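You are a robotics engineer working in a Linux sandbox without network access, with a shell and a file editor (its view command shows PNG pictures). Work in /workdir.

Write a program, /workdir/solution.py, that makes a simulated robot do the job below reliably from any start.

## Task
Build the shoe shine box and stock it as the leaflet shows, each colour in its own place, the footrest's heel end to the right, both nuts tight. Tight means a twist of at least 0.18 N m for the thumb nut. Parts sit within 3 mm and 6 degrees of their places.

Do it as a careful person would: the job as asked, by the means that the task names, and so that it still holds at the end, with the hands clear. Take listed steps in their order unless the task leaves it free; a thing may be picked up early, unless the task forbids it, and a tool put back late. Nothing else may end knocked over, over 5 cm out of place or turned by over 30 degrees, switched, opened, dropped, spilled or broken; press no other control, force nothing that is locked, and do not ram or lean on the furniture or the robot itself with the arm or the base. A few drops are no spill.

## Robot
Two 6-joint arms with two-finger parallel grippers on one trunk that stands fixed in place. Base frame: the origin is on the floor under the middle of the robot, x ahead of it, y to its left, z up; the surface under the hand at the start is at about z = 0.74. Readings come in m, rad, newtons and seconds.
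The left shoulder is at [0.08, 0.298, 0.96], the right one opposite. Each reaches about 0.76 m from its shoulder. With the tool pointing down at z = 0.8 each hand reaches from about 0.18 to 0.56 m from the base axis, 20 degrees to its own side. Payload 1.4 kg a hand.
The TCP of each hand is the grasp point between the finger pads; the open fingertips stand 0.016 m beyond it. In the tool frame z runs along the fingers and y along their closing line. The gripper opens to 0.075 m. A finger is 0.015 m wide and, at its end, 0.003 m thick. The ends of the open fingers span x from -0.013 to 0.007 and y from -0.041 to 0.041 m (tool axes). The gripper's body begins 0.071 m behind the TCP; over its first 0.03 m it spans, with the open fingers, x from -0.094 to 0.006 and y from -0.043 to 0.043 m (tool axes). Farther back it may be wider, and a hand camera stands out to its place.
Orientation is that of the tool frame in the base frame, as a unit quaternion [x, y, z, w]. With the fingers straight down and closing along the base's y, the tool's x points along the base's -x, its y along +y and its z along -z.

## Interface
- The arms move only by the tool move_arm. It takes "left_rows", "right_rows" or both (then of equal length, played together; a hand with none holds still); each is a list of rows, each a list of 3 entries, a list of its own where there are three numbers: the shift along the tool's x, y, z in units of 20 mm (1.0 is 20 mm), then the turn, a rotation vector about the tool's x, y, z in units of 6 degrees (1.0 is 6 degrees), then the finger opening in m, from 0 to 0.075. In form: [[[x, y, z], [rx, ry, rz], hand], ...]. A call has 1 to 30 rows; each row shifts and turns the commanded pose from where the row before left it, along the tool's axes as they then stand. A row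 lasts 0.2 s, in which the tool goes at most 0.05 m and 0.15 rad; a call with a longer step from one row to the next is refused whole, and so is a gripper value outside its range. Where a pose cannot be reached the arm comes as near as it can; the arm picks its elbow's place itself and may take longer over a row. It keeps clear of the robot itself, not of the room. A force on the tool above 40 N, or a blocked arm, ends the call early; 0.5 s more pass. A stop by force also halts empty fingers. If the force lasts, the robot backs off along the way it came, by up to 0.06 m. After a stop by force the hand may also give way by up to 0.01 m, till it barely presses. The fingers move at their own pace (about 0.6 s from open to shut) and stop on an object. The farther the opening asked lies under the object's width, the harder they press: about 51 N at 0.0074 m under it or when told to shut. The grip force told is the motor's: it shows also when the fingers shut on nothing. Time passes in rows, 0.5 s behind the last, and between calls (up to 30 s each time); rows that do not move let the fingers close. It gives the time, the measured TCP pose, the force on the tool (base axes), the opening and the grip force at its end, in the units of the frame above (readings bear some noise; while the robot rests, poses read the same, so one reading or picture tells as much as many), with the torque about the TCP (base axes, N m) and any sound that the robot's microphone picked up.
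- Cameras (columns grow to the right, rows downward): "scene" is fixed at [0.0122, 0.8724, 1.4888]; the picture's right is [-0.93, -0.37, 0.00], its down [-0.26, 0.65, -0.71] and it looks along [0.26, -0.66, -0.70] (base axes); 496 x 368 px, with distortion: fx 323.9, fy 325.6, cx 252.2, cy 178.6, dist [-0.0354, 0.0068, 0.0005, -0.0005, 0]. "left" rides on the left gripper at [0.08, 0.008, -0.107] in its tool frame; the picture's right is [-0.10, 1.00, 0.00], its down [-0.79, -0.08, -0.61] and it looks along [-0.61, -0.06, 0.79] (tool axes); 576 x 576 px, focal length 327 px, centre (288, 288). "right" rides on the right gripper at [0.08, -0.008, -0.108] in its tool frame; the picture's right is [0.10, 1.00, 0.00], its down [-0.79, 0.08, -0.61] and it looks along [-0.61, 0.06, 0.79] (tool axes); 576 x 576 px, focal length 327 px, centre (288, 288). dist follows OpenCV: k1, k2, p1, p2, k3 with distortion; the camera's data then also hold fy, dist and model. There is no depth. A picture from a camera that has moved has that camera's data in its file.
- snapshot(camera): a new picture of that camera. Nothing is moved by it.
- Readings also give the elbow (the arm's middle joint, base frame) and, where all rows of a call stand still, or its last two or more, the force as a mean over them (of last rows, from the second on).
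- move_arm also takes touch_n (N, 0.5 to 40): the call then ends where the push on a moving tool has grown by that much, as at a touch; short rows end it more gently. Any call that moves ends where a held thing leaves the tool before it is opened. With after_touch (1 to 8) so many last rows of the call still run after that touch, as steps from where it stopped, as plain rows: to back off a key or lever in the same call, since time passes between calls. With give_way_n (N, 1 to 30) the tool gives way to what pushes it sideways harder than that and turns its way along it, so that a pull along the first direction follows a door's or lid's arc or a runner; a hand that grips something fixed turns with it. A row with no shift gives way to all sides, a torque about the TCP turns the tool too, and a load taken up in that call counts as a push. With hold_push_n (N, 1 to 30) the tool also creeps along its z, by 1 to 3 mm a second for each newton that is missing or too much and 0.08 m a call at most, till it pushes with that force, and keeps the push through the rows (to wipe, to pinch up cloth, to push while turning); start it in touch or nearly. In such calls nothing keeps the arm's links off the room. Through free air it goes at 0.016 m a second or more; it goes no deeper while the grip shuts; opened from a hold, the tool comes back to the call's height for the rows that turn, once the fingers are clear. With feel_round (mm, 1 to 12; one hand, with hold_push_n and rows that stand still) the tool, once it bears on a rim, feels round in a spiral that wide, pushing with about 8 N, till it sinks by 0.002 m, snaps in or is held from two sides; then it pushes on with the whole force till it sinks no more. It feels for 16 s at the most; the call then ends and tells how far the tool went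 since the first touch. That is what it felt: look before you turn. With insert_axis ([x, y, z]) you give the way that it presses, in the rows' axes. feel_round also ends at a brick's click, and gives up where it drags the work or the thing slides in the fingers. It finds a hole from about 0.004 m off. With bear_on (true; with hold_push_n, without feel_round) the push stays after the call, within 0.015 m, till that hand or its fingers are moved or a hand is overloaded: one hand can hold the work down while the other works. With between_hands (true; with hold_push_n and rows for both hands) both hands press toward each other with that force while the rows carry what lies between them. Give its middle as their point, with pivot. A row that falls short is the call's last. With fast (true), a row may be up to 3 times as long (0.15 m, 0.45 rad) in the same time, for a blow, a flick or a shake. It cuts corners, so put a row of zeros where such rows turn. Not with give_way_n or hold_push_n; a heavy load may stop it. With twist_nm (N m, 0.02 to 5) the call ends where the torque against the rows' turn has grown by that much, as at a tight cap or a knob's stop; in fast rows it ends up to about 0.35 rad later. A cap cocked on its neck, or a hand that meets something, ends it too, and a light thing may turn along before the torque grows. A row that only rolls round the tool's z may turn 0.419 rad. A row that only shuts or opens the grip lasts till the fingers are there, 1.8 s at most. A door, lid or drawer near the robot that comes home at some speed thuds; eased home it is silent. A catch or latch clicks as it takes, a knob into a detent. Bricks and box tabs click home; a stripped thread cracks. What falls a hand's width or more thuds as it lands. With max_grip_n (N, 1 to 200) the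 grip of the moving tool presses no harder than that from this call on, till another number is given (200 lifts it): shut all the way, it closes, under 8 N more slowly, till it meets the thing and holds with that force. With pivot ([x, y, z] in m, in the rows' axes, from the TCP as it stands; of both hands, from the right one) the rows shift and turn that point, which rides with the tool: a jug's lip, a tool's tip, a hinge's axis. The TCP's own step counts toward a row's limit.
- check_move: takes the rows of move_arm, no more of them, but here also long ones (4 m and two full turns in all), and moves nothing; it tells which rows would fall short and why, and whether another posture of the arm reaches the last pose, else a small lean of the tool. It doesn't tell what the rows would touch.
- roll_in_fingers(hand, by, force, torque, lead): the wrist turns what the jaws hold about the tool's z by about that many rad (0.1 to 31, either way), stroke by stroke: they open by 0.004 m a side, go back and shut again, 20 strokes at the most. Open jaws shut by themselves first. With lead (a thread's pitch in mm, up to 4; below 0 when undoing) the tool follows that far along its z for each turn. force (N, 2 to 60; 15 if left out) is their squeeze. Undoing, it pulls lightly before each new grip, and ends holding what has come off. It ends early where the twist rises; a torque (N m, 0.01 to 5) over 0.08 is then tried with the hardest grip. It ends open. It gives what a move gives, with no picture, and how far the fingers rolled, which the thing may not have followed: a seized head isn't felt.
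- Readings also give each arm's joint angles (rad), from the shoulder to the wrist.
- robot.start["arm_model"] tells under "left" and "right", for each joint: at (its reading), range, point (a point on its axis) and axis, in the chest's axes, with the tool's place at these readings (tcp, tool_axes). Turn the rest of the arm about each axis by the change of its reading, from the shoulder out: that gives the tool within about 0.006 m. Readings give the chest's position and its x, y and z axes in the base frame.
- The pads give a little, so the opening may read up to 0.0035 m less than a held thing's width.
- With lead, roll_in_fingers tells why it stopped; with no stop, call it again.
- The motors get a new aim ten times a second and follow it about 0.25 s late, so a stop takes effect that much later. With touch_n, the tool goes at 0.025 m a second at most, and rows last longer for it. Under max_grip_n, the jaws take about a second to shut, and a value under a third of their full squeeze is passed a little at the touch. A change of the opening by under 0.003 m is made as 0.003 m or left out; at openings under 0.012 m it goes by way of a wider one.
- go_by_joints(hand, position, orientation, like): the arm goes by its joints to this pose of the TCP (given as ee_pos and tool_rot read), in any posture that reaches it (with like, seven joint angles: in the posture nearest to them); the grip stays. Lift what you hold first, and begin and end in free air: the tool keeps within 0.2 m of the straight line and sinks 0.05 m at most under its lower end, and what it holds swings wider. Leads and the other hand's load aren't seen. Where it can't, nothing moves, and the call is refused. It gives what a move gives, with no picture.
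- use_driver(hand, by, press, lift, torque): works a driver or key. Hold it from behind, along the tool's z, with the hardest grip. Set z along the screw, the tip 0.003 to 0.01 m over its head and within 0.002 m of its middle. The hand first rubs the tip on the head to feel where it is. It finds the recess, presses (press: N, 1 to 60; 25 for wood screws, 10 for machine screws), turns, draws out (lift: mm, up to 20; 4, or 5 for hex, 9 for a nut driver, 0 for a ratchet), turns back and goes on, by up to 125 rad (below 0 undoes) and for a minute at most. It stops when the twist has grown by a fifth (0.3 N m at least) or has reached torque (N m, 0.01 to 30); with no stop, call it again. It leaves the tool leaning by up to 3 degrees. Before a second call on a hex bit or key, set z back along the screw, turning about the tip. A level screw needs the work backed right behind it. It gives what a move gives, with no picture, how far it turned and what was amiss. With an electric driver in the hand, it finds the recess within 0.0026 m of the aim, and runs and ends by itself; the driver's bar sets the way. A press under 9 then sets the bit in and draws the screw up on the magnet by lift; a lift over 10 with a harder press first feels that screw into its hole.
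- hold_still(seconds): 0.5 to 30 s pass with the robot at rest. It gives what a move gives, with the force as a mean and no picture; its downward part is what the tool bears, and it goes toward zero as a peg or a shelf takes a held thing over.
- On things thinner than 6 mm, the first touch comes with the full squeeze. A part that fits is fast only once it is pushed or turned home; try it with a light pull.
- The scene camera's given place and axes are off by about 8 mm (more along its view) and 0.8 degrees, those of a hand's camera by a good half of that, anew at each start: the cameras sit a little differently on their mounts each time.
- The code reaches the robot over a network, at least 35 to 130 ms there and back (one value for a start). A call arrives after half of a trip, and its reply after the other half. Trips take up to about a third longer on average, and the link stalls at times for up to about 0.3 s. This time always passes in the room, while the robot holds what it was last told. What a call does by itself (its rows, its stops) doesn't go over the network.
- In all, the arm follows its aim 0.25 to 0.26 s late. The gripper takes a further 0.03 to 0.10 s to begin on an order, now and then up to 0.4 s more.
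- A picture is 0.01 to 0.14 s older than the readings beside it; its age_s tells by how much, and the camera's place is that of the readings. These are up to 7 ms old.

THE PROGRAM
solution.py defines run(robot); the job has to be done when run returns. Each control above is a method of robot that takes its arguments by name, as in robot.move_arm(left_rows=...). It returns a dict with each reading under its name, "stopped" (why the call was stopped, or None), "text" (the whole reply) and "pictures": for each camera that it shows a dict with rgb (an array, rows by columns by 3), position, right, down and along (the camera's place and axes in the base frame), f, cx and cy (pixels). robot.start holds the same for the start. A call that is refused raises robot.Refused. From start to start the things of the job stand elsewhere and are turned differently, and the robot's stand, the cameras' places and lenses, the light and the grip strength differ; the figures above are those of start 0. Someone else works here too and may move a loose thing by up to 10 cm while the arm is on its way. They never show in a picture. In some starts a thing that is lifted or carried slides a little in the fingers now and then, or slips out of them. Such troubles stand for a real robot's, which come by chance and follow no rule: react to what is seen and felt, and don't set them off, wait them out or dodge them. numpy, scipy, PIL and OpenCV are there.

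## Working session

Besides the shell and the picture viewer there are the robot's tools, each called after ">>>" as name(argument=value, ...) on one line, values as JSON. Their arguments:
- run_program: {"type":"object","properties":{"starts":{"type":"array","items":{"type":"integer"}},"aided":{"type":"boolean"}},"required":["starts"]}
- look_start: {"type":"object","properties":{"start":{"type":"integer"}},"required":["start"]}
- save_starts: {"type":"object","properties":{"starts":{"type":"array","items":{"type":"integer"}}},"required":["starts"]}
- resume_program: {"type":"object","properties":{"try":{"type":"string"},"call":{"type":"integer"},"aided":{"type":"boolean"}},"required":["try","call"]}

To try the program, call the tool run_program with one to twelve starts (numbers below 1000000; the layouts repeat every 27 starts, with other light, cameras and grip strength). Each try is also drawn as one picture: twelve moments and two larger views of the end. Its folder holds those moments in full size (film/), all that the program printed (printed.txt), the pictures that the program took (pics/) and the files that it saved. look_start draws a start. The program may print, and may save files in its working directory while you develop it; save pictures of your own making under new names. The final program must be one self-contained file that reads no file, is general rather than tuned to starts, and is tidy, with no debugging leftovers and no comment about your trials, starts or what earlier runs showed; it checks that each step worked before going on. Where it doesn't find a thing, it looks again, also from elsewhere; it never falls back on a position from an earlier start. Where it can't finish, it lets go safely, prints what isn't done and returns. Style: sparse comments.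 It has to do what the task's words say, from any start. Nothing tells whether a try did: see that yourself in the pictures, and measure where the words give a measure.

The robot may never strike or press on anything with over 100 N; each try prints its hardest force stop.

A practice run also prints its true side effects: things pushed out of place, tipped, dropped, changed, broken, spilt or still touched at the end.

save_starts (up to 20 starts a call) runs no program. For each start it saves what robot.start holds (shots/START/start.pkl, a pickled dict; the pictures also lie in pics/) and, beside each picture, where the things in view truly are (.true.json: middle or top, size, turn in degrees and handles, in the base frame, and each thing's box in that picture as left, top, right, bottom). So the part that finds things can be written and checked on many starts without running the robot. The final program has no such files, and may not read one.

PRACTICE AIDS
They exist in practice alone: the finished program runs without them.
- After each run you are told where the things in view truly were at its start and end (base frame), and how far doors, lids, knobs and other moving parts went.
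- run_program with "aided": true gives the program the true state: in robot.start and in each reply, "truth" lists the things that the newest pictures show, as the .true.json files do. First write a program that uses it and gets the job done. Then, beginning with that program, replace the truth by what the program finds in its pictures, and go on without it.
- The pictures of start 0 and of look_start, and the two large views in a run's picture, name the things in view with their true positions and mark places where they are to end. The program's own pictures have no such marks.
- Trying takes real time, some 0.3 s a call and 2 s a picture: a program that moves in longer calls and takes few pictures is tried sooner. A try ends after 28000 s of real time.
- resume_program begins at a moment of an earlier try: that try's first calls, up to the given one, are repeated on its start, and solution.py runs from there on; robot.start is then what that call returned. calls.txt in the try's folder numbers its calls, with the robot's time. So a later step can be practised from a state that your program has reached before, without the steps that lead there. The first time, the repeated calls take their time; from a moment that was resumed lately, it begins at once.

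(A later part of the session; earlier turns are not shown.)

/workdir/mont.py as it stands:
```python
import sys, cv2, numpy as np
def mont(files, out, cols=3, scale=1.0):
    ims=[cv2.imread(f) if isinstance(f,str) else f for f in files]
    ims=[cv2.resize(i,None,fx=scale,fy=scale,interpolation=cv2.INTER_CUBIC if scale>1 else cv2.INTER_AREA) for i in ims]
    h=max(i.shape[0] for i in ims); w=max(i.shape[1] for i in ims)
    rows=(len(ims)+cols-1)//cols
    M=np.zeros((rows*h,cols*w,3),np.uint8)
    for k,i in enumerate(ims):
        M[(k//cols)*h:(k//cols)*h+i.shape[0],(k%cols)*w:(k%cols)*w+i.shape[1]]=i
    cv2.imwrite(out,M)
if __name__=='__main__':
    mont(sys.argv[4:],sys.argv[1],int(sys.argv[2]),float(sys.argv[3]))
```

```bash
cd /workdir; cat src/d_vision.py
```

```text
# ---------------------------------------------------------------- pictures

LINEAR = ((np.arange(256) / 255) ** 2.2).astype(np.float32)
BINS, ROWS = 8, 400

# Colours as logarithms, relative to the table's: brightness, red over blue, and green over both.
PAINTS = {'table': (-0.1, 0.04, 0.02), 'tray': (-1.1, -0.44, 0.03), 'walnut': (-1.8, 1.06, -0.1), 'beech': (-1.05, 1.08, 0.12),
          'brass': (-1.2, 2.03, 0.6), 'black': (-2.5, -0.14, -0.04), 'chestnut': (-1.8, 1.31, -0.12), 'mocha': (-1.6, 0.75, -0.11),
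          'oxblood': (-1.55, 1.56, -0.92), 'cream': (0.2, 0.2, 0.07), 'white': (-0.25, -0.21, -0.05), 'teal': (-1.35, -1.56, 0.55),
          'green': (-1.9, -0.49, 0.9), 'blue': (-1.9, -1.62, -0.22), 'bristle': (-1.2, 0.45, 0.09)}
TONES = np.array([[1 / 3, 1, -0.5], [1 / 3, 0, 1], [1 / 3, -1, -0.5]], np.float32)
TONE_LOW, TONE_STEP, TONE_COUNT = np.array([-4.2, -2.6, -1.5]), np.array([0.3, 0.05, 0.025]), (20, 112, 120)


def bell(x, width):
    return np.exp(-0.5 * (x / width) ** 2) / width


@cache
def paint_density(paint):
    """How often a paint shows in each cell of colour, given shade and gloss."""
    cells = TONE_LOW + (np.indices(TONE_COUNT).reshape(3, -1).T + 0.5) * TONE_STEP
    bright, *hue = PAINTS[paint]
    full, way = norm(hue), unit(hue)
    along, across = cells[:, 1:] @ way, cells[:, 1:] @ (-way[1], way[0])
    faded = sum(w * bell(along - k * full, 0.07 + 0.11 * full) for k, w in ((0.35, 0.08), (0.7, 0.22), (1.1, 0.7)))
    return (bell(cells[:, 0] - bright, 0.85) * bell(across, 0.035 + 0.035 * full) * faded).astype(np.float32)


@cache
def paint_table(paint):
    """For each cell of colour, the chance that it is this paint rather than the background."""
    rivals = sum(paint_density(p) * (0.5 if p in ('table', 'tray') else 0.06) for p in PAINTS if p != paint)
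    return paint_density(paint) / (paint_density(paint) + rivals + 0.2)


def table_colour(views):
    pixels = np.vstack([v.light[4::8, 4::8].reshape(-1, 3) for v in views])
    pale = pixels[pixels.min(1) > 0.5 * pixels.max(1)]
    return np.median(pale[pale.sum(1) > np.median(pale.sum(1))], axis=0)


class View:
    """A hand camera's picture, with where it was taken from and what of the robot stood in it."""

    def __init__(self, arm, picture, far_arm):
        self.arm, self.rgb = arm, np.asarray(picture['rgb'])[:ROWS]
        self.f, self.centre = picture['f'], np.array([picture['cx'], picture['cy']]) - 0.5
        self.size = np.array(self.rgb.shape[1::-1])
        self.light = cv2.GaussianBlur(LINEAR[self.rgb], (0, 0), 0.7)
        self.q, self.slack, self.gap = arm.q, arm.slack, arm.gap
        self.far_arm, self.fitted = far_arm, False
        self.refresh()

    def refresh(self):
        self.tool = self.arm.pose
        self.pose = self.tool @ self.arm.lens

    def robot(self, hand=True):
        return [(make_hand(round(self.gap / MM)), self.tool, -1.2 * MM)] * hand + self.far_arm + [(make_trunk(), np.eye(4), 0)]

    @property
    def eye(self):
        return self.pose[:3, 3]

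    def project(self, points):
        x = (points - self.eye) @ self.pose[:3, :3]
        z = x[..., 2:]
        return np.where(z > 0.03, x[..., :2] / np.maximum(z, 0.03) * self.f + self.centre, -999.0)

    def rays(self, uv):
        return np.concatenate([(uv - self.centre) / self.f, np.ones_like(uv[..., :1])], -1) @ self.pose[:3, :3].T

    def within(self, uv, margin=3):
        return ((uv > margin) & (uv < self.size - 1 - margin)).all(-1)

    def sees(self, points, bodies, margin=3):
        """Which points are in the picture and behind neither the robot nor the (shape, pose, shrink) bodies."""
        ok = self.within(self.project(points), margin)
        for shape, pose, shrink in bodies:
            if ok.any():
                back = inv(pose)
                ok[ok] = ~shape.hides(apply(back, self.eye), apply(back, points[ok]), shrink)
        return ok

    def flow(self, points, origin):
        """Pixel motion (n, 2, 6) of the points for a nudge about origin."""
        R = self.pose[:3, :3]
        x = (points - self.eye) @ R
        D = (R.T[None, :2] - (x[:, :2] / x[:, 2:])[:, :, None] * R.T[2]) * (self.f / x[:, 2])[:, None, None]
        return np.concatenate([D, cross((points - origin)[:, None], D)], 2)

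    def normals(self, points, tangents):
        step = self.project(points + tangents * 1e-4) - self.project(points)
        return unit(step[..., ::-1] * (1, -1))

    @cached_property
    def edge_distance(self):
        """For each direction of edge, every pixel's distance to the nearest such edge, in quarter pixels."""
        image = cv2.GaussianBlur(self.light, (0, 0), 0.7) ** 0.45 * 255
        gx, gy = cv2.Sobel(image, cv2.CV_32F, 1, 0), cv2.Sobel(image, cv2.CV_32F, 0, 1)
        best = (gx * gx + gy * gy).argmax(2)[..., None]
        gx, gy = (np.take_along_axis(g, best, 2)[..., 0] for g in (gx, gy))
        edge = cv2.Canny(gx.astype(np.int16), gy.astype(np.int16), 14, 28, L2gradient=True) > 0
        way = np.arctan2(gy, gx) * (BINS / math.pi)
        maps = [cv2.distanceTransform((~(edge & (np.abs(wrap(way - k, BINS)) < 0.95))).astype(np.uint8), cv2.DIST_L2, 3)
                for k in range(BINS)]
        return np.minimum(np.array(maps) * 4, 255).astype(np.uint8)

    def closeness(self, uv, normals, spread):
        """From 0 to 1, how near each pixel is to an edge that runs across its normal."""
        way = np.rint(np.arctan2(normals[..., 1], normals[..., 0]) * (BINS / math.pi)).astype(int) % BINS
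        u, v = (np.clip(uv[..., k] + 0.5, 0, self.size[k] - 1).astype(int) for k in (0, 1))
        return np.exp(-0.5 * (np.arange(256) / 4 / spread) ** 2).astype(np.float32)[self.edge_distance[way, v, u]]

    def edges_near(self, uv, normals, reach):
        """The offset along each normal of the likeliest edge within reach, and how clear it is."""
        s = np.arange(-reach - 1, reach + 1.01, 0.5)
        along = normals[:, ::-1] * (1, -1)
        grid = (uv[:, None, None] + normals[:, None, None] * s[:, None, None]
                + along[:, None, None] * np.array([[-1.0], [0], [1]])).reshape(len(uv), -1, 2).astype(np.float32)
        line = cv2.remap(self.light, grid, None, cv2.INTER_CUBIC, borderMode=cv2.BORDER_REPLICATE)
        line = line.reshape(len(uv), len(s), 3, 3).mean(2)
        slope = np.linalg.norm(line[:, 2:] - line[:, :-2], axis=2)
        clear = (slope * 116 / (np.maximum(line[:, 1:-1].mean(2), 0) + 0.004) ** 0.55)[:, 1:-1]
        before, here, after, s = slope[:, :-2], slope[:, 1:-1], slope[:, 2:], s[2:-2]
        merit = np.where((here >= before) & (here > after), np.sqrt(clear) * np.exp(-0.5 * (s / (0.6 * reach)) ** 2), 0)
        at = np.arange(len(uv)), merit.argmax(1)
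        bend = np.minimum(before[at] - 2 * here[at] + after[at], -1e-9)
        shift = s[at[1]] + np.clip(0.25 * (before[at] - after[at]) / bend, -0.3, 0.3)
        return shift, np.where((merit[at] > 0) & (clear[at] > 3), np.minimum(clear[at] / 12, 1), 0)

    @cached_property
    def cells(self):
        cell = ((np.log(self.light / self.arm.white + 0.015) @ TONES - TONE_LOW) / TONE_STEP).astype(np.int32)
        return np.ravel_multi_index(cell.transpose(2, 0, 1), TONE_COUNT, mode='clip').astype(np.int32)

    def likeness(self, *paints):
        return np.max([paint_table(p) for p in paints], axis=0)[self.cells]

    @cached_property
    def open_air(self):
        """Where the picture shows the table top and what stands on it."""
        rays = self.rays(np.indices(self.size // 4).T * 4 + 1.5).reshape(-1, 3)
        ends = self.eye + rays * ((TABLE - self.eye[2]) / np.minimum(rays[:, 2:], -0.15))
        free = self.sees(ends, self.robot(), 0) & (rays[:, 2] < -0.15)
        free = cv2.erode(free.reshape(self.size[::-1] // 4).astype(np.float32), np.ones((3, 3)))
        return cv2.resize(free, tuple(self.size.tolist()))

    def evidence(self, thing, known):
        """Per pixel, the logarithm of its likeness to the thing's paints times a weight, and that weight."""
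        weight, like = self.open_air.copy(), self.likeness(*thing.paints)
        for other in (t for t in known if t.paints):
            mask = np.zeros(weight.shape, np.uint8)
            for hull in other.shape.hulls:
                x = (apply(other.pose, hull) - self.eye) @ self.pose[:3, :3]
                if x[:, 2].min() > 0.02:
                    corners = cv2.convexHull(np.rint(x[:, :2] / x[:, 2:] * self.f + self.centre).astype(np.int32))
                    cv2.fillConvexPoly(mask, corners, 1)
                    cv2.polylines(mask, [corners], True, 1, 3)
            inside = mask > 0
            own = np.max([paint_table(p) for p in other.paints], axis=0)[self.cells[inside]]
            weight[inside] *= 1 - np.minimum(1, 2.5 * own)
        return np.dstack([np.log(0.2 + cv2.GaussianBlur(like, (0, 0), 1.2)) * weight, weight])

    def on_plane(self, image, corner, cell, size):
        """The image as it falls on a grid in the xy plane of the corner's frame."""
        K = np.array([[self.f, 0, self.centre[0]], [0, self.f, self.centre[1]], [0, 0, 1]])
        H = K @ self.pose[:3, :3].T @ np.c_[corner[:3, :2] * cell, corner[:3, 3] - self.eye]
        return cv2.warpPerspective(image, H, size, flags=cv2.INTER_LINEAR | cv2.WARP_INVERSE_MAP)

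    def patches(self, shape, pose, bodies):
        """For each paint of a shape, the pixels that should show it."""
        uv = self.project(apply(pose, np.vstack(shape.hulls)))
        lo, hi = np.clip([uv.min(0), uv.max(0)], 4, self.size - 5).astype(int)
        step = int(math.sqrt(np.prod(hi - lo) / 500)) + 1
        uv = np.mgrid[lo[0]:hi[0]:step, lo[1]:hi[1]:step].reshape(2, -1).T
        if not len(uv):
            return []
        back, rays = inv(pose), self.rays(uv.astype(float))
        depths = shape.entry(apply(back, self.eye), apply(back, self.eye + rays), 0.7 * MM)
        hit = np.isfinite(depths.min(0))
        hit[hit] = self.sees(self.eye + rays[hit] * depths.min(0)[hit, None], bodies)
        paints = np.array([p or '' for p in shape.paints])[depths.argmin(0)]
        return [(p, tuple(uv[hit & (paints == p)].T[::-1])) for p in set(paints[hit]) if p]


class Outline:
    """The edges of a shape that a view should show, for finding the nudge that lays them on the picture."""

    def __init__(self, view, shape, pose, others, margin=3):
        self.view, self.origin = view, pose[:3, 3]
        p, t, w = shape.outline(apply(inv(pose), view.eye))
        p, t = apply(pose, p), t @ pose[:3, :3].T
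        ok = w > 0
        ok[ok] = view.sees(p[ok], [(shape, pose, 0.25 * MM)] + others, margin)
        self.points, self.tangents, self.weights = p[ok], t[ok], w[ok]
        self.count = float(self.weights.sum())
        if self.count:
            self.uv, self.flow = view.project(self.points), view.flow(self.points, self.origin)
            self.normals = view.normals(self.points, self.tangents)

    def metric(self):
        return np.einsum('nij,nik->jk', self.flow, self.flow) / len(self.flow)

    def score(self, nudges, spread, most=140):
        k = slice(None, None, len(self.uv) // most + 1)
        uv = self.uv[k] + (nudges @ self.flow[k].reshape(-1, 6).T).reshape(len(nudges), -1, 2)
        near = np.where(self.view.within(uv, 1), self.view.closeness(uv, self.normals[k], spread), 0.3)
        return near @ self.weights[k] / self.weights[k].sum()

    def equations(self, reach):
        """Normal equations for a further nudge, and the weight of the edges that were met closely."""
        shift, clear = self.view.edges_near(self.uv, self.normals, reach)
        J = np.einsum('ni,nij->nj', self.normals, self.flow)
        w = self.weights * clear / (1 + (shift / (0.25 * reach)) ** 2)
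        met = float(self.weights @ (np.minimum(2 * clear, 1) * np.exp(-0.5 * (shift / 0.7) ** 2)))
        w *= min(1, 0.1 + 12 / max(w.sum(), 1)) / 0.35 ** 2
        return J.T @ (J * w[:, None]), J.T @ (w * shift), met


class Match:
    """The nudge, within the covariance S, that best lays a shape on its edges in some views."""

    def __init__(self, views, shape, pose, S, others):
        self.views, self.shape, self.start, self.S, self.others = views, shape, pose, S, others
        self.quality = self.count = self.surprise = 0.0
        self.nudge = np.zeros(6)
        best = None
        for guess in self._guesses():
            trial = self._settle(guess)
            if trial and (best is None or trial[0] > best[0]):
                best = trial
        if best:
            _, self.quality, self.count, self.surprise, self.nudge, self.H, self.g = best
        self.pose = nudged(pose, self.nudge)

    def _outlines(self, d, margin=3):
        pose = nudged(self.start, d)
        found = (Outline(v, self.shape, pose, self.others(v), margin) for v in self.views)
        return [o for o in found if o.count > 3]

    def _guesses(self):
        outlines = self._outlines(np.zeros(6))
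        if not outlines:
            return []
        counts = np.array([o.count for o in outlines])
        counts /= counts.sum()
        metric = sum(o.metric() * c for o, c in zip(outlines, counts))
        values, vectors = np.linalg.eigh(self.S)
        root = vectors * np.sqrt(np.maximum(values, 0))
        gains, axes = np.linalg.eigh(root.T @ metric @ root)
        root, gains = root @ axes, np.sqrt(np.maximum(gains, 1e-9))
        if gains[-1] < 0.6:
            return [np.zeros(6)]
        rng = np.random.default_rng(0)
        radius = gains[-1]
        u = rng.normal(size=(int(np.clip(250 * radius, 300, 2500)), 6)) * np.minimum(1.4, 0.4 + 2.5 * gains / radius)
        while True:
            radius *= 0.45
            d = u @ root.T
            merit = sum(o.score(d, max(0.9, 0.55 * radius)) * c for o, c in zip(outlines, counts)) - 0.003 * (u * u).sum(1)
            u = u[np.argsort(-merit)]
            kept = []
            for row in u[:400]:
                if len(kept) < 24 and (not kept or (((row - kept) * gains) ** 2).sum(1).min() > max(0.7, 0.5 * radius) ** 2):
                    kept.append(row)
            if radius < 0.6:
                break
            u = np.repeat(kept, 40, 0)
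            u += rng.normal(size=u.shape) * np.minimum(0.6, 0.7 * radius / gains) * (np.arange(len(u)) % 40 > 0)[:, None]
        chosen = kept[:1]
        for row in kept:
            if len(chosen) < 3 and (((row - chosen) * gains) ** 2).sum(1).min() > 2.0 ** 2:
                chosen.append(row)
        return np.array(chosen) @ root.T

    def _settle(self, d):
        for reach in (3.5, 2.5, 2, 2):
            outlines = self._outlines(d)
            if not outlines:
                return None
            H, g, met = (sum(x) for x in zip(*(o.equations(reach) for o in outlines)))
            g = g + H @ d
            u = np.linalg.solve(np.eye(6) + H @ self.S, g)
            d = self.S @ u
        count, surprise = sum(o.count for o in outlines), float(u @ d)
        return met / (count + 5) - 0.003 * surprise, met / count, count, surprise, d, H, g


class Thing:
    """A rigid thing; its pose is kept relative to what carries it: the room, the box or a hand."""

    folds = 1

    def __init__(self, name, shape, colour=None):
        self.name, self.shape, self.colour = name, shape, colour
        self.parent = self.local = None

    @property
    def pose(self):
        return self.parent.pose @ self.local if self.parent else self.local

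    def paint_of(self, paint):
        return {'own': self.colour, 'tuft': 'bristle' if self.colour == 'beech' else 'black'}.get(paint, paint)

    @property
    def paints(self):
        return {self.paint_of(p) for p in self.shape.paints if p}

    def nudge(self, d):
        if self.local is not None:
            self.local = nudged(self.local, d)

    def sway(self, point, size):
        A = self.parent.sway(point, size) if self.parent else np.zeros((6, size))
        R = self.parent.pose[:3, :3] if self.parent else np.eye(3)
        A[:, self.span] = moved_to(point, self.pose[:3, 3]) @ np.kron(np.eye(2), R)
        return A


class Belief:
    """A Kalman filter over the arms' errors and the poses of all things."""

    FLOOR = np.diag([0.1 * MM] * 3 + [0.0006] * 3) ** 2

    def __init__(self, arms, things):
        self.members, spreads = arms + things, []
        for m in self.members:
            own = list(m.SPREAD) if m in arms else [0.0] * 6
            m.span = slice(len(spreads), len(spreads) + len(own))
            spreads += own
        self.P = np.diag(spreads) ** 2

    def reset(self, span, covariance):
        self.P[span], self.P[:, span] = 0, 0
        self.P[span, span] = covariance

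    def widen(self, span, covariance):
        self.P[span, span] += covariance

    def shake(self, arm):
        """Forget the small error that goes with one posture only."""
        arm.errors[arm.JITTER] = 0
        start = arm.span.start + arm.JITTER.start
        self.reset(slice(start, start + 6), np.diag(arm.SPREAD[arm.JITTER]) ** 2)

    def relative(self, view, thing):
        point, size = thing.pose[:3, 3], len(self.P)
        A = thing.sway(point, size) - view.arm.sway(point, size, True)
        return A, A @ self.P @ A.T + self.FLOOR

    def absorb(self, A, match):
        PA = self.P @ A.T
        M = np.linalg.inv(np.eye(6) + match.H @ match.S)
        d = PA @ M @ match.g
        self.P -= PA @ M @ match.H @ PA.T
        self.P = (self.P + self.P.T) / 2
        for m in self.members:
            m.nudge(d[m.span])
```

```bash
cd /workdir; cat src/f_world.py
```

```text
# ---------------------------------------------------------------- what stands where

def spread(across, up, tilt, yaw):
    """A pose covariance from spreads in mm and degrees."""
    return np.diag([across * MM, across * MM, up * MM, tilt * DEG, tilt * DEG, yaw * DEG]) ** 2


ROUND, TILTS = 24, (-28, -14, -7, 0, 7, 14, 21, 28, 35, 42, 49, 56, 62, 67)
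COLOURS = {('brush', 'black'): 'black', ('brush', 'brown'): 'chestnut', ('brush', 'natural'): 'beech',
           ('carton', 'blue'): 'blue', ('carton', 'green'): 'green',
           ('jar', 'black'): 'black', ('jar', 'brown'): 'mocha', ('jar', 'oxblood'): 'oxblood', ('jar', 'neutral'): 'cream',
           ('dauber', 'black'): 'black', ('dauber', 'natural'): 'beech'}


def along(yaw, width, places, heights, y=0):
    """Grasps (x, y, z, yaw, width, cost) along a line of a part, the best first; in mm and degrees."""
    return [(x, y, z, yaw, width, 0.1 * (i + j) + 0.002 * width) for i, x in enumerate(places) for j, z in enumerate(heights)]


def both_ways(holds):
    return holds + [(-x, -y, z, yaw + 180, width, cost) for x, y, z, yaw, width, cost in holds]


# For each kind: its shape, its turns of symmetry and its grasps.
KINDS = {'box': (make_box, 1, both_ways(along(0, 66, (0, 50, -50, 100, -100), (29,), -62.5) + along(0, 9, (0, 75, -75, 100, -100), (29,), 92.5)
                                        + along(90, 9, (58,), (29,), 135.5) + along(90, 9, (58,), (29,), -135.5))),
         'footrest': (make_footrest, 1, both_ways(along(0, 50, (0, -30, 30, -60, 60), (3, 7)))),
         'flask': (make_flask, 2, along(0, 48, (0, -12, -27), (48, 54))),
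         'brush': (make_brush, 2, along(0, 48, (0, -12, -25), (40.5, 42.5))),
         'carton': (make_carton, 2, along(0, 48, (0, -12, -27), (48, 54))),
         'jar': (make_jar, ROUND, along(0, 40, (0,), (39, 41))),
         'upright': (make_upright, 2, along(90, 16, (0,), (96, 86, 102)) + along(0, 50, (0,), (96, 86, 102))),
         'nut': (make_nut, ROUND, along(0, 25, (0,), (9.5, 11))),
         'long divider': (lambda: make_divider(134.5, (-44.5, 44.5), True), 2, along(0, 5, (0, -20, -70), (18, 22))),
         'short divider': (lambda: make_divider(61.5, (0,), False), 2, along(0, 5, (15, -28, -34), (21, 24))),
         'dauber': (make_dauber, ROUND, along(0, 24, (0,), (64.5, 66)))}


class Part(Thing):
    def __init__(self, kind, colour=None):
        make, self.folds, holds = KINDS[kind]
        super().__init__(f'{colour} {kind}' if colour else kind, make(), COLOURS.get((kind, colour)))
        self.kind, self.seat = kind, None
        self.twins = np.array([flat(0, 0, 0, 2 * math.pi * k / self.folds) for k in range(self.folds)])
        rows = [(flat(0, 0, z * MM, yaw * DEG) @ tool_down(x * MM, y * MM, 0, 0, tilt) @ frame(-PAD * EZ), width * MM,
                 cost + 0.5 * (tilt / 40) ** 2 + 0.003 * abs(tilt))
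                for x, y, z, yaw, width, cost in holds for tilt in TILTS]
        self.grasps, self.widths, self.costs = (np.array(column) for column in zip(*rows))


def make_kit():
    return ([Part('footrest'), Part('flask')] + [Part(*key) for key in COLOURS if key[0] != 'dauber']
            + [Part(kind) for kind in ('upright', 'nut') * 2 + ('long divider',) + ('short divider',) * 2]
            + [Part('dauber', colour) for colour in ('natural', 'black')])


class World:
    """The robot, the things around it and what the pictures tell of them."""

    CELL = 0.005

    def __init__(self, robot):
        self.robot = robot
        self.left, self.right = self.arms = [Arm(name, self) for name in ('left', 'right')]
        self.box, self.leaflet = Part('box'), Thing('leaflet', make_leaflet())
        self.trays = [Thing('parts tray', make_tray(123, PARTS_HOLDERS)), Thing('stock tray', make_tray(138.3, STOCK_HOLDERS))]
        self.parts = make_kit()
        self.things = [self.box, self.leaflet] + self.trays + self.parts
        self.belief = Belief(self.arms, self.things + [arm.hand for arm in self.arms])

    def call(self, control, **arguments):
        reply = getattr(self.robot, control)(**arguments)
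        for arm in self.arms:
            arm.read(reply)
        return reply

    def other(self, arm):
        return self.right if arm is self.left else self.left

    def known(self, *but):
        return [t for t in self.things if t.local is not None and t not in but]

    def put(self, thing, pose, covariance, parent=None):
        thing.parent, thing.local = parent, inv(parent.pose) @ pose if parent else pose
        R = np.kron(np.eye(2), parent.pose[:3, :3] if parent else np.eye(3))
        self.belief.reset(thing.span, R.T @ covariance @ R)

    def loosen(self, thing, covariance):
        R = np.kron(np.eye(2), thing.parent.pose[:3, :3] if thing.parent else np.eye(3))
        self.belief.widen(thing.span, R.T @ covariance @ R)

    def picture(self, arm):
        picture = self.robot.snapshot(camera=arm.name)['pictures'][arm.name]
        arm.q = arm.sharpened(arm.q, arm.mount[:3, 3], picture['position'], 0.4)
        self.belief.shake(arm)
        return View(arm, picture, [(shape, pose, -6 * MM) for shape, pose in self.other(arm).bodies()])

    def screens(self, thing):
        bodies = [(t.shape, t.pose, 0.25 * MM) for t in self.known(thing)]
        return lambda view: bodies + view.robot(thing is not view.arm.hand)

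    def match(self, view, thing, slack=0):
        view.refresh()
        A, S = self.belief.relative(view, thing)
        return A, Match([view], thing.shape, thing.pose, S + slack, self.screens(thing))

    def track(self, view, thing, least=0.55, slack=None):
        """Fit a thing in a picture and learn from it; None where too little of it is in view."""
        A, match = self.match(view, thing)
        if match.count < min(25, 0.15 * thing.shape.edges[:, 13].sum()):
            return None
        if slack is not None and (match.quality < least + 0.2 or match.surprise > 16):
            wider = self.match(view, thing, slack)[1]
            if wider.quality > max(least + 0.05, match.quality + 0.03 - 0.003 * match.surprise):
                self.loosen(thing, slack)
                match = wider
        log('track', view.arm.name, thing.name, f'q {match.quality:.2f} n {match.count:.0f} s {match.surprise:.0f}', match.nudge * 1e3)
        if match.quality < least or match.surprise > 45:
            return False
        self.belief.absorb(A, match)
        view.refresh()
        return True

    def ground(self, xy):
        on_tray = [np.all(np.abs(apply(inv(t.pose), (*xy, TABLE))[:2]) < t.shape.hi[:2]) for t in self.trays if t.local is not None]
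        return TRAY if any(on_tray) else TABLE

    def floor_plan(self, *but):
        """A function that tells how far points of the table top are from its front edge and from all that stands on it."""
        free = np.ones((400, 250), np.uint8)
        front = apply(self.aisle, [(x, y, 0.1) for x in (-0.19, -2) for y in (-2, 2)])
        for hull in [front] + [apply(t.pose, h) for t in self.known(*but) for h in t.shape.hulls]:
            if hull[:, 2].max() > TRAY + 0.003:
                cv2.fillConvexPoly(free, cv2.convexHull(np.rint((hull[:, :2] + (0, 0.8)) / 0.004).astype(np.int32)), 0)
        gaps = cv2.distanceTransform(free, cv2.DIST_L2, 5) * 0.004
        return lambda p: gaps[tuple(np.clip(np.rint((p[..., k] + at) / 0.004).astype(int), 0, n - 1) for k, at, n in ((1, 0.8, 400), (0, 0, 250)))]

    def guesses(self, thing, views, rests, yaws, window, most):
        """Poses at which the pictures have the thing's colours, the likeliest first."""
        origin, x0, x1, y0, y1 = window
        corner = flat(*apply(origin, (x0, y0, 0))[:2], 0, yaw_of(origin))
        size = int((x1 - x0) / self.CELL), int((y1 - y0) / self.CELL)
        evidence = [v.evidence(thing, self.known(thing, *self.trays)) for v in views]

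        @cache
        def layer(level):
            total = sum(v.on_plane(e, shifted(corner, level * 0.004 * EZ), self.CELL, size) for v, e in zip(views, evidence))
            return np.pad(np.exp((total[..., 0] - 0.06 * len(views)) / (total[..., 1] + 0.05 * len(views))) - 0.2, 50)

        def mean(points):
            cells = np.rint(points / (self.CELL, self.CELL, 0.004)).astype(int) + (50, 50, 0)
            return sum(layer(k)[j:j + size[1], i:i + size[0]] for i, j, k in cells) / len(cells)

        inside, beside = thing.shape.probes
        poses = [flat(0, 0, 0, yaw) @ rest for rest in rests for yaw in yaws]
        scores = np.array([mean(apply(T, inside)) - 0.8 * mean(apply(T, beside)) for T in poses])
        middles = np.array([apply(T, thing.shape.middle) for T in poses])
        corners = np.array([apply(T, inside) for T in poses]) - middles[:, None]
        found = []
        while len(found) < most and scores.max() > 0.06:
            k, j, i = np.unravel_index(scores.argmax(), scores.shape)
            found.append((float(scores[k, j, i]), corner @ shifted(poses[k], (i * self.CELL, j * self.CELL, 0))))
            apart = [np.linalg.norm(corners - corners[k] * (s, s, 1), axis=2).max(1) for s in (1, -1)[:1 + (thing.folds > 1)]]
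            for n in np.flatnonzero(np.min(apart, 0) < 0.5 * thing.shape.reach):
                u, v = np.rint((middles[k, :2] - middles[n, :2]) / self.CELL).astype(int) + (i, j)
                cv2.circle(scores[n], (int(u), int(v)), int(2 + thing.shape.reach / 0.025), 0, -1)
        return found

    def tint(self, thing, pose, views, paint=None):
        """From 0 to 1, how well the thing's surface would have its colours at this pose."""
        screens = self.screens(thing)
        found = [v.likeness(paint or thing.paint_of(p))[pixels] for v in views
                 for p, pixels in v.patches(thing.shape, pose, screens(v)) if not paint or p == 'own']
        found = np.concatenate(found + [np.zeros(3)])
        return float(found.mean())

    def best_views(self, thing, pose, views, most):
        screens, points = self.screens(thing), apply(pose, thing.shape.probes[0])
        worth = [v.sees(points, screens(v)).mean() ** 2 / norm(v.eye - pose[:3, 3]) for v in views]
        return [views[k] for k in np.argsort(worth)[::-1][:most] if worth[k] > 0.2]

    def collides(self, thing, pose):
        points = apply(pose, thing.shape.skin)
        return any((t.shape.distance(apply(inv(t.pose), points)) < -2.5 * MM).mean() > 0.08 for t in self.known(thing))

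    def find(self, part, views, window, rests):
        """Search the pictures for a part; tells whether it was found."""
        part.parent = part.local = None
        reach = norm(part.shape.hi[:2])
        steps = 1 if part.folds == ROUND else 2 * int(math.pi * reach / part.folds / 0.008) + 2
        yaws, best = np.arange(steps) * 2 * math.pi / part.folds / steps, (0.3, 0, None)
        for score, pose in self.guesses(part, views, rests, yaws, window, 7):
            if score < best[1] * (best[0] + 0.15):
                break
            near = self.best_views(part, pose, views, 4)
            S = spread(4, 2.5, 1.2, 0 if part.folds == ROUND else min(14, 0.4 / reach))
            match = Match(near, part.shape, pose, S, self.screens(part))
            if match.count < 15 or self.collides(part, match.pose):
                continue
            tint = self.tint(part, match.pose, near)
            merit = match.quality * tint ** 0.75 * (0.8 + 0.4 * score)
            log('find', part.name, f'{score:.2f} q {match.quality:.2f} n {match.count:.0f} tint {tint:.2f} m {merit:.2f}', match.pose[:3, 3] * 1e3, yaw_of(match.pose) / DEG)
            if merit > best[0]:
                best = merit, score, match.pose
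        if best[2] is not None:
            self.put(part, best[2], spread(1.5, 1, 1, 0 if part.folds == ROUND else 2))
        return best[2] is not None

    def revisit(self, views, things):
        """Learn from earlier pictures, those that are surest of their place first."""
        now, left = [(arm.q, arm.slack) for arm in self.arms], list(views)

        def recall(view):
            view.arm.q, view.arm.slack = view.q, view.slack
            self.belief.shake(view.arm)
            view.refresh()
            seen = view.sees(apply(self.box.pose, self.box.shape.skin), view.robot()).mean()
            return seen / math.sqrt(np.trace(self.belief.relative(view, self.box)[1][:3, :3]))

        while left:
            view = max(left, key=recall)
            left.remove(view)
            recall(view)
            view.fitted = any([self.track(view, thing, 0.5) for thing in things(view)])
        for arm, (q, slack) in zip(self.arms, now):
            arm.q, arm.slack = q, slack
            self.belief.shake(arm)

    def find_box(self, views):
        self.box.local, best = None, (70, None)
        leads = [(score, pose, view) for view in views for score, pose in
                 self.guesses(self.box, [view], [flat(0, 0, TABLE)], np.arange(30) * 6 * DEG, (np.eye(4), 0.2, 0.8, -0.4, 0.4), 1)]
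        for _, pose, view in sorted(leads, key=lambda lead: -lead[0]):
            for yaw in (0, math.pi):
                match = Match([view], self.box.shape, pose @ flat(0, 0, 0, yaw), spread(12, 14, 3, 5), lambda v: v.robot())
                merit = match.count * (match.quality - 0.6)
                log('box', view.arm.name, f'q {match.quality:.2f} n {match.count:.0f}', match.pose[:3, 3] * 1e3, yaw_of(match.pose) / DEG)
                if merit > best[0]:
                    best = merit, flat(*match.pose[:2, 3], TABLE, yaw_of(match.pose))
            if best[0] > 170:
                break
        if best[1] is not None:
            self.put(self.box, best[1], spread(25, 0, 0, 5))
        return best[1] is not None

    def find_fixtures(self, views):
        """Find the trays and the leaflet, and calibrate the arms on them and on the box."""
        self.revisit(views, lambda v: [v.arm.hand, self.box])
        y = self.box.pose[1, 3]
        for tray, side in zip(self.trays, (1, -1)):
            window = (np.eye(4), 0.15, 0.75, *sorted((y + side * 0.15, y + side * 0.55)))
            trials = []
            for _, pose in self.guesses(tray, views, [flat(0, 0, TABLE)], np.arange(-30, 31, 3) * DEG, window, 3):
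                trials.append(Match(self.best_views(tray, pose, views, 3), tray.shape, pose, spread(9, 1, 0.2, 2), self.screens(tray)))
                log('tray', f'q {trials[-1].quality:.2f} n {trials[-1].count:.0f}', trials[-1].pose[:3, 3] * 1e3, yaw_of(trials[-1].pose) / DEG)
            best = max(trials, key=lambda m: m.quality, default=None)
            if best is None or best.quality < 0.3:
                return False
            self.put(tray, flat(*best.pose[:2, 3], TABLE, yaw_of(best.pose)), spread(5, 0.3, 0, 1))
        for arm in self.arms:
            self.belief.reset(arm.span, np.diag(0.4 * arm.SPREAD) ** 2)
        self.put(self.box, self.box.pose, spread(6, 0, 0, 1))
        self.revisit(views, lambda v: [v.arm.hand, self.box] + self.trays)
        behind = self.aisle @ flat(0.225, 0, 0)
        match = Match(self.best_views(self.box, self.box.pose, views, 6), self.leaflet.shape, behind, spread(25, 1, 0.5, 4),
                      self.screens(self.leaflet))
        log('leaflet', f'q {match.quality:.2f} n {match.count:.0f}', (inv(self.aisle) @ match.pose)[:3, 3] * 1e3, match.nudge[3:] / DEG)
        self.put(self.leaflet, match.pose if match.quality > 0.4 else behind, spread(3, 1, 0.5, 1))
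        return True

    @property
    def aisle(self):
        """The middle of the free strip between the trays, with x along it."""
        ends = [apply(t.pose, (0, -side * t.shape.hi[1], 0)) for t, side in zip(self.trays, (1, -1))]
        return flat(*np.mean(ends, 0)[:2], TABLE, np.mean([yaw_of(t.pose) for t in self.trays]))

    def tell_colours(self, kind, views):
        """Give each found part of a kind the colour that suits the whole set best."""
        parts = [p for p in self.parts if p.kind == kind and p.local is not None and p.parent is None]
        labels = [(p.name, p.colour) for p in parts]
        fit = np.log([[0.02 + self.tint(p, p.pose, views, colour) for _, colour in labels] for p in parts])
        log('colours', kind, np.exp(fit).round(2).tolist())
        for part, k in zip(parts, max(itertools.permutations(range(len(parts))), key=lambda o: fit[np.arange(len(o)), o].sum())):
            part.name, part.colour = labels[k]
```

```bash
cd /workdir; cat src/g_plan.py dev/head.py dev/x5.py dev/off.py vp.py
```

```text
# ---------------------------------------------------------------- planning

PICK_GAP, FREE_GAP = 0.012, 0.006
Leg = namedtuple('Leg', 'merit arm grasp width skew twin', defaults=(None,) * 4)

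# By how many degrees of lean and yaw the jaws may miss being square; shutting them squares the part.
SKEWS = {kind: tuple(itertools.product((0, -12, 12), (0, -18, 18))) for kind in ('carton', 'flask', 'brush')}
SKEWS['any'] = (0, 0), (-5, 0), (5, 0)


class Trouble(Exception):
    pass


def least_gap(points, radii, bodies, cap=0.03):
    """For each row of balls, its distance from the table and the (shape, pose) bodies, up to the cap."""
    gaps = np.minimum(points[..., 2] - TABLE - radii, cap)
    radii = np.broadcast_to(radii, gaps.shape)
    lo, hi = points.min((0, 1)) - cap - radii.max(), points.max((0, 1)) + cap + radii.max()
    for shape, pose in bodies:
        middle, half = apply(pose, shape.middle), (shape.hi - shape.lo) / 2
        if np.all(np.abs(middle - (lo + hi) / 2) < (hi - lo) / 2 + np.abs(pose[:3, :3]) @ half):
            local = (points - middle) @ pose[:3, :3]
            out = np.maximum(np.abs(local) - half, 0)
            outer = np.sqrt((out * out).sum(-1))
            near = outer - radii < gaps
            if near.any():
                d = shape.distance(local[near] + shape.middle)
                gaps[near] = np.minimum(gaps[near], np.where(d > 0, np.maximum(d, outer[near]), d) - radii[near])
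    return gaps.min(1)


def carried(T, points):
    return points @ np.swapaxes(T[:, :3, :3], 1, 2) + T[:, None, :3, 3]


def raised(T, height):
    T = np.array(T)
    T[..., 2, 3] += height
    return T


def skewed(tools, lean, yaw):
    if not lean and not yaw:
        return tools
    pads, tools = tools[..., :3, 3] + PAD * tools[..., :3, 2], np.array(tools)
    heading = about(2, np.arctan2(tools[..., 1, 1], tools[..., 0, 1]))
    tools[..., :3, :3] = about(2, yaw * DEG) @ heading @ about(1, lean * DEG) @ np.swapaxes(heading, -1, -2) @ tools[..., :3, :3]
    tools[..., :3, 3] = pads - PAD * tools[..., :3, 2]
    return tools


def opening_for(width, gap, skew):
    return min(width + gap + 0.0007 * math.hypot(*skew), OPEN)


@cache
def lookout_grid():
    """Joint angles from which a hand's camera overlooks the table."""
    poses = np.array([frame(R=turn(EZ * swing * DEG)) @ tool_down(out, 0, z, yaw, pitch)
                      for swing in range(-65, 61, 12) for out in (0.17, 0.23, 0.29, 0.35, 0.41, 0.47) for z in (0.0, 0.07)
                      for yaw in range(-100, 101, 25) for pitch in (0, 12, 24, 36)])
    angles, room = solve_chain(poses)
    return angles[room > 0.1]


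@cache
def make_unseen():
    """Where things may stand before they have been found."""
    s = Shape(None)
    s.block(100, 1000, -900, 900, 740, 895, edges=False)
    s.block(640, 1000, -500, 500, 740, 1010, edges=False)
    return s.done()


class Planner(World):
    surveyed = False

    def obstacles(self, arm, *but):
        things = [(t.shape, t.pose) for t in self.known(arm.held, *but)]
        unseen = [] if self.surveyed else [(make_unseen(), np.eye(4))]
        return things + unseen + [(make_trunk(), np.eye(4))] + self.other(arm).bodies()

    def clearance(self, arm, angles, bodies, gap=None):
        """How far the arm, with what it holds, keeps from the bodies at each row of joint angles."""
        T, joints, _ = chain(angles)
        balls = hand_balls(round((arm.gap if gap is None else gap) / MM))
        if arm.held:
            skin = apply(arm.held.local, arm.held.shape.skin[:160])
            balls = np.vstack([balls, np.c_[skin, np.full(len(skin), 2 * MM)]])
        links = [joints[:, 2] + k * (joints[:, 3] - joints[:, 2]) for k in np.linspace(0, 1, 6)]
        points = np.concatenate([carried(T, balls[:, :3]), np.stack(links, 1)], 1)
        return least_gap(apply(arm.stand, points), np.r_[balls[:, 3], [0.045] * len(links)], bodies)

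    def lifted(self, arm, angles, height):
        """Joint angles that hold the hand higher, tipped outward where it must be."""
        T, axis = raised(arm.tool_at(angles), height), chain(angles)[2][1]
        options, room = arm.solve(np.array([nudged(T, np.r_[0, 0, 0, -axis * tip * DEG]) for tip in range(0, 50, 4)]))
        return np.clip(options[np.argmax(np.minimum(room, 0.04))], LIMIT[0] + 0.02, LIMIT[1] - 0.02)

    def route(self, arm, goal, margin=0.02):
        """Corners of a free way to the goal's joint angles."""
        start, bodies, rng = arm.angles, self.obstacles(arm), np.random.default_rng(0)
        ends = self.clearance(arm, np.array([start, goal]), bodies)

        def shortfall(vias):
            path = between([start] + vias + [goal])
            way = np.r_[0, np.cumsum(np.linalg.norm(np.diff(chain(path)[0][:, :3, 3], axis=0), axis=1))]
            need = np.minimum(margin, np.minimum(ends[0] + 0.15 * way, ends[1] + 0.15 * (way[-1] - way)) - 0.002)
            return (need - self.clearance(arm, path, bodies)).max()

        def candidates():
            yield []
            lifts = sorted(itertools.product((0, 0.025, 0.05, 0.09, 0.14), repeat=2), key=sum)[1:]
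            for a, b in lifts:
                yield [self.lifted(arm, angles, h) for angles, h in ((start, a), (goal, b)) if h]
            for _ in range(120):
                a, b = (self.lifted(arm, angles, rng.uniform(0, 0.15)) for angles in (start, goal))
                middle = np.clip((a + b) / 2 + rng.normal(size=6) * (0.3, 0.25, 0.2, 0.15, 0.1, 0.4), LIMIT[0] + 0.05, LIMIT[1] - 0.05)
                yield [a, self.lifted(arm, middle, rng.uniform(0, 0.08)), b]

        best = margin - 0.007, None
        for vias in candidates():
            best = min(best, (shortfall(vias), vias), key=lambda b: b[0])
            if best[0] <= 0:
                break
        if best[1] is None:
            raise Trouble(f'no free way for the {arm.name} arm')
        return np.array(best[1] + [goal])

    def lookout(self, arm, points, views, near):
        """Joint angles from which the points are best seen in a way that the views do not yet show."""
        angles = lookout_grid()
        tools = arm.tool_at(angles)
        cameras = tools @ arm.lens
        rays = points - cameras[:, None, :3, 3]
        x, far = rays @ cameras[:, :3, :3], np.linalg.norm(rays, axis=2)
        u, v = (x[..., k] / np.maximum(x[..., 2], 0.01) for k in (0, 1))
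        worth = ((np.abs(u) < 0.8) & (v > -0.8) & (v < np.where(np.abs(u) < 0.17, 0.25, -0.17))) / np.maximum(far, near) ** 1.5
        novelty = np.ones_like(worth)
        for view in views:
            angle = np.arccos(np.clip((rays * unit(points - view.eye)).sum(2) / far, -1, 1))
            novelty *= 1 - view.sees(points, view.robot(), 15) * np.clip(0.95 - angle, 0.3, 1)
        merit = (worth * novelty).mean(1) * (1 - 0.04 * np.abs(angles - arm.angles).sum(1))
        merit[(tools[:, 0, 3] > 0.5) | (tools[:, 1, 3] * arm.side < 0.0)] = 0
        order = np.argsort(-merit)[:60]
        return angles[order[np.argmax(np.minimum(self.clearance(arm, angles[order], self.obstacles(arm)), 0.025))]]

    def hand_fit(self, arm, part, pose, gap, skews=((0, 0),)):
        """For each of the part's grasps, how well it suits this pose (below zero: not at all), and with which skew and twin."""
        square = pose @ part.twins[:, None] @ part.grasps
        tools = np.array([skewed(square, *skew) for skew in skews])
        room = np.minimum(arm.solve(tools)[1], arm.solve(raised(tools, 0.03))[1] + 0.03)
        merit = np.where((room > 0.05) & (np.abs(square[..., 2, 1]) < 0.3), 0.3 + np.minimum(room, 0.3), -1.0)
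        bodies = [(t.shape, t.pose) for t in self.known(part)] + [(make_trunk(), np.eye(4)), (part.shape, pose)]
        for k, (lean, yaw) in enumerate(skews):
            for width in np.unique(part.widths):
                balls = hand_balls(round(opening_for(width, gap, (lean, yaw)) / MM))
                for height, worth in ((0, 70), (0.01, 20), (0.035, 20)):
                    ok = (merit[k] > 0) & (part.widths == width)
                    if ok.any():
                        free = least_gap(carried(raised(tools[k][ok], height), balls[:, :3]), balls[:, 3] * 1.06, bodies, 0.006)
                        merit[k][ok] = np.where(free > 0.0009, merit[k][ok] + free * worth, -1)
            merit[k] *= 1 - 0.015 * math.hypot(lean, yaw)
        merit = merit.reshape(-1, len(part.grasps))
        return (merit.max(0), *np.divmod(merit.argmax(0), part.folds))

    def leg(self, arm, part, start, end, costs, fits):
        """The best way for one arm to take the part from one pose to another."""
        skews = SKEWS.get(part.kind, SKEWS['any']) if start is fits['start'] and part.folds != ROUND else ((0, 0),)
        for key, pose, gap, options in (('from', start, PICK_GAP, skews), ('to', end, FREE_GAP, ((0, 0),))):
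            if (arm, key, id(pose)) not in fits:
                fits[arm, key, id(pose)] = self.hand_fit(arm, part, pose, gap, options) + (pose,)
            if fits[arm, key, id(pose)][0].max() < 0:
                return Leg(-9, arm)
        (pick, skew, here, _), (place, _, there, _) = fits[arm, 'from', id(start)], fits[arm, 'to', id(end)]
        merit = np.where(np.minimum(pick, place) > 0, pick + place - costs, -9)
        k = merit.argmax()
        twin = part.twins[here[k]]
        return Leg(merit[k], arm, twin @ part.grasps[k], part.widths[k], skews[skew[k]], part.twins[there[k]] @ inv(twin))

    def free_spots(self, part):
        """Poses in which the part can stand clear of everything else."""
        gaps, skin = self.floor_plan(part), part.shape.skin
        yaws = np.arange(0, 2 * math.pi / part.folds - 0.01, math.pi / 6)
        poses = np.array([flat(x, y, 0, yaw) for x in np.arange(0.24, 0.64, 0.02) for y in np.arange(-0.5, 0.51, 0.02) for yaw in yaws])
        poses = poses[gaps(carried(poses, skin[:60])).min(1) > 0.014]
        poses[:, 2, 3] = [self.ground(xy) for xy in poses[:, :2, 3]]
        return poses

    def plan(self, part, end, costs, stops):
        """The next leg of the part's way to the end, and where it is put down if that leg does not get there."""
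        start = part.pose
        fits = {'start': start}

        def best_leg(a, b, costs):
            return max((self.leg(arm, part, a, b, costs, fits) for arm in self.arms), key=lambda leg: leg.merit)

        def reached(arm, poses):
            return (arm.solve(poses[:, None, None] @ part.twins[::part.folds // 6 or 1, None] @ part.grasps)[1] > 0.1).any(1)

        direct = best_leg(start, end, costs)
        best = direct.merit + 0.5, direct, None
        if direct.merit > 1.1:
            return best[1:]
        spots = self.free_spots(part)
        first = second = np.full(len(spots), 9.0)
        for arm in self.arms:
            there = reached(arm, spots)
            first = np.minimum(first, np.where(there & (fits[arm, 'from', id(start)][0] > 0), part.costs, 9).min(1))
            second = np.minimum(second, np.where(there & reached(arm, end[None]), costs, 9).min(1))
        crowd = np.maximum(0.06 - self.floor_plan(part)(spots[:, :3, 3]), 0)
        detour = sum(np.linalg.norm(spots[:, :2, 3] - T[:2, 3], axis=1) for T in (start, end))
        order = np.argsort(0.5 * first + second + 6 * crowd + detour + np.random.default_rng(0).uniform(0, 0.25, len(spots)))
        for k, spot in enumerate(list(stops) + list(spots[order[:24]])):
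            leg = best_leg(start, spot, part.costs)
            if leg.merit > -9:
                merit = min(leg.merit + 1.5, best_leg(spot, end, costs).merit) + 0.3 * (leg.merit - 1.5) + 0.6 * (k < len(stops))
                best = max(best, (merit, leg, spot), key=lambda option: option[0])
        if best[1].merit <= -9:
            raise Trouble(f'the {part.name} cannot be reached')
        return best[1:]

    def box_berth(self):
        """The pose, facing the robot, in which both arms reach the box best."""
        gaps, rim = self.floor_plan(self.box, *self.parts), self.box.shape.skin
        poses = self.aisle @ np.array([flat(x, y, 0, yaw * DEG) for x in np.arange(-0.1, 0.1, 0.005)
                                       for y in np.arange(-0.04, 0.041, 0.01) for yaw in range(-114, -65, 4)])
        poses = np.concatenate([poses, [self.box.pose]])
        cost = 60 * np.maximum(0.016 - gaps(carried(poses, rim)).min(1), 0) + np.abs(wrap(
            np.arctan2(poses[:, 1, 0], poses[:, 0, 0]) + math.pi / 2)) ** 2
        for arm in self.arms:
            own, far, front = np.moveaxis(carried(poses, np.array([(-0.153, 0, 0), (0.14, -0.03, 0), (0.12, -0.063, 0)]) * (arm.side, 1, 1)), 1, 0)
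            own, far = (np.linalg.norm((p - arm.stand[:3, 3])[:, :2], axis=1) for p in (own, far))
            cost += 150 * np.maximum(own - 0.4, 0) ** 2 + 10 * np.maximum(far - 0.5, 0) ** 2 + 100 * np.maximum(0.32 - front[:, 0], 0) ** 2
        cost[-1] -= 0.2
        return poses[cost.argmin()]

    def box_path(self, goal, gaps):
        """Poses through which the box slides to the goal, and how far they keep from other things."""
        rng, rim = np.random.default_rng(0), self.box.shape.skin[:200]
        a = np.r_[self.box.pose[:2, 3], yaw_of(self.box.pose)]
        b = np.r_[goal[:2, 3], a[2] + wrap(yaw_of(goal) - a[2])]
        best = -np.inf, None, None
        for trial in range(400):
            spot = apply(self.aisle, rng.normal(size=3) * (0.03, 0.02, 0))[:2]
            vias = [np.r_[spot, a[2] + k * (b[2] - a[2])] for k in np.sort(rng.choice([0, 0.1, 0.25, 0.75, 0.9, 1], trial % 3, False))]
            way = between(np.array([a] + vias + [b]) * (1, 1, 0.16), 0.008)
            poses = np.tile(flat(0, 0, TABLE), (len(way), 1, 1))
            poses[:, :2, 3], poses[:, :3, :3] = way[:, :2], about(2, way[:, 2] / 0.16)
            free = gaps(carried(poses, rim)).min(1)
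            least = (free + np.maximum(0.015 - free[0] - 0.002 * np.arange(len(free)), 0)).min()
            merit = min(least, 0.016) + 0.1 * np.minimum(free, 0.03).mean() - 0.0001 * len(way)
            best = max(best, (merit, poses, least), key=lambda row: row[0])
        return best[1:]

    def box_grip(self, path):
        """The arm and grasp that take the box farthest along the path, and how far."""
        options = []
        for arm in self.arms:
            fit = self.hand_fit(arm, self.box, path[0], PICK_GAP)[0] - self.box.costs
            room = arm.solve(path[:, None] @ self.box.grasps)[1]
            lasts = np.cumprod(room > 0.08, axis=0).sum(0)
            options += [(lasts[k] / len(path) + 0.2 * fit[k], arm, k, lasts[k]) for k in np.flatnonzero((fit > 0) & (lasts > 1))]
        best = 0, None, None, 0
        for merit, arm, k, lasts in sorted(options, key=lambda o: -o[0])[:40]:
            if merit > best[0]:
                angles = arm.solve(path[:lasts] @ self.box.grasps[k])[0]
                bodies = [(t.shape, t.pose) for t in self.known(self.box)] + [(make_trunk(), np.eye(4))]
                free = np.cumprod(self.clearance(arm, angles, bodies, self.box.widths[k]) > 0.008).sum()
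                best = max(best, (merit - (lasts - free) / len(path), arm, k, free), key=lambda o: o[0])
        if best[3] < 2:
            raise Trouble('the box cannot be reached')
        return best[1:]


import pickle, time, os, sys
np.set_printoptions(precision=1, suppress=True, linewidth=200)
LOG = open('log.txt', 'w'); T0 = time.time(); CALLS = [0, 0.0]
def log(*a):
    print(f'[{CALLS[0]}]', *[(f'{x:.1f}' if isinstance(x, float) else (np.round(x, 1) if isinstance(x, np.ndarray) else x)) for x in a], file=LOG, flush=True)
class Spy:
    def __init__(s, robot): s.r = robot; s.start = robot.start; s.Refused = robot.Refused; s.truth = robot.start.get('truth'); s.last = None
    def __getattr__(s, name):
        f = getattr(s.r, name)
        def g(**k):
            CALLS[0] += 1
            out = f(**k)
            if out.get('truth'): s.truth = out['truth']
            if name != 'snapshot':
                s.last = out
                extra = [l for l in out['text'].split('\n') if l and not re.match(r'(clock|left_|right_|chest|truth|\w+ joints allow)', l)]
                if extra: log('  said', name, ' | '.join(extra)[:330])
            return out
        return g
class Pk(pickle.Pickler):
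    def persistent_id(s, o):
        if isinstance(o, Spy): return 'robot'
        if isinstance(o, type) and globals().get(o.__name__) is o and o.__module__ == Spy.__module__: return o.__name__
def save(name, obj):
    with open(name + '.pk', 'wb') as f: Pk(f).dump((CALLS[0], obj))
    log('saved', name, f'{time.time() - T0:.0f}s cpu {time.process_time():.0f}s')
def restore(path, robot):
    u = pickle.Unpickler(open(path, 'rb'))
    class U(pickle.Unpickler):
        def persistent_load(s, k): return robot if k == 'robot' else globals()[k]
    CALLS[0], obj = U(open(path, 'rb')).load()
    return obj
def _lean(s):
    return {k: v for k, v in s.__dict__.items() if k not in ('light', 'edge_distance', 'cells', 'open_air')}
def _fat(s, d):
    s.__dict__.update(d); s.light = cv2.GaussianBlur(LINEAR[s.rgb], (0, 0), 0.7)
View.__getstate__, View.__setstate__ = _lean, _fat
def fresh(job):
    for p in job.parts + [job.box]:
        f = Part(p.kind); p.grasps, p.widths, p.costs, p.shape = f.grasps, f.widths, f.costs, f.shape
def run(robot):
    job = restore('/workdir/runs/014_start26/s2.pk', Spy(robot)); fresh(job)
    try:
        for i, step in list(enumerate(STEPS))[2:18]:
            job.install(*step); save(f's{i + 1}', job)
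    except Trouble as e: print(e)
import sys,pickle,glob,time,os
sys.path.insert(0,'/workdir')
for _f in sorted(glob.glob('/workdir/src/[a-y]_*.py')): exec(compile(open(_f).read(),_f,'exec'))
np.set_printoptions(precision=2,suppress=True,linewidth=200)
from mont import mont
def load(f): return pickle.load(open(f,'rb'))
def paint(view,bodies,scale=1,box=None,others=(),gamma=1):
    im=view.rgb[:,:,::-1]
    if gamma!=1: im=(255*(im/255.)**gamma).astype(np.uint8)
    im=cv2.resize(im,None,fx=scale,fy=scale,interpolation=cv2.INTER_CUBIC)
    for sh,T in bodies:
        o=Outline(view,sh,T,list(others)+[(s,P,.25*MM) for s,P in bodies if P is not T])
        if o.count:
            for p in o.uv: cv2.circle(im,tuple(((p+.5)*scale*16-8).astype(int).tolist()),8 if scale<2 else 12,(0,255,0),-1,cv2.LINE_AA,4)
    if box: x0,y0,x1,y1=box;im=im[::-1,::-1][int(y0*scale):int(y1*scale),int(x0*scale):int(x1*scale)][::-1,::-1]
    return np.ascontiguousarray(im[::-1,::-1])
VERBOSE=True
def log(*a):
    if VERBOSE: print(*[(f'{x:.1f}' if isinstance(x,float) else (np.round(x,1) if isinstance(x,np.ndarray) else x)) for x in a])
class Fake:
    def __init__(s,start): s.start=start;s.next=None
    def snapshot(s,camera): return s.next
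class _U(pickle.Unpickler):
    def persistent_load(s,k): return None if k=='robot' else globals()[k]
def _fat(s,d): s.__dict__.update(d);s.light=cv2.GaussianBlur(LINEAR[s.rgb],(0,0),.7)
View.__setstate__=_fat
def restore(path): return _U(open(path,'rb')).load()[1]
def last(n,name): return sorted(glob.glob(f'/workdir/runs/*_start{n}/{name}'))[-1]
import sys,glob,cv2,numpy as np
from mont import mont
d=sorted(glob.glob('/workdir/runs/'+sys.argv[1]+'*'))[-1];fs=sorted(f for f in glob.glob(d+'/pics/*.png') if 'scene' not in f)
sel=[fs[int(i)] for i in sys.argv[4:]]
mont([np.ascontiguousarray(cv2.imread(f)[:400][::-1,::-1]) for f in sel],'/workdir/tmp/a.png',int(sys.argv[2]),float(sys.argv[3]));print([f.split('/')[-1] for f in sel])
```

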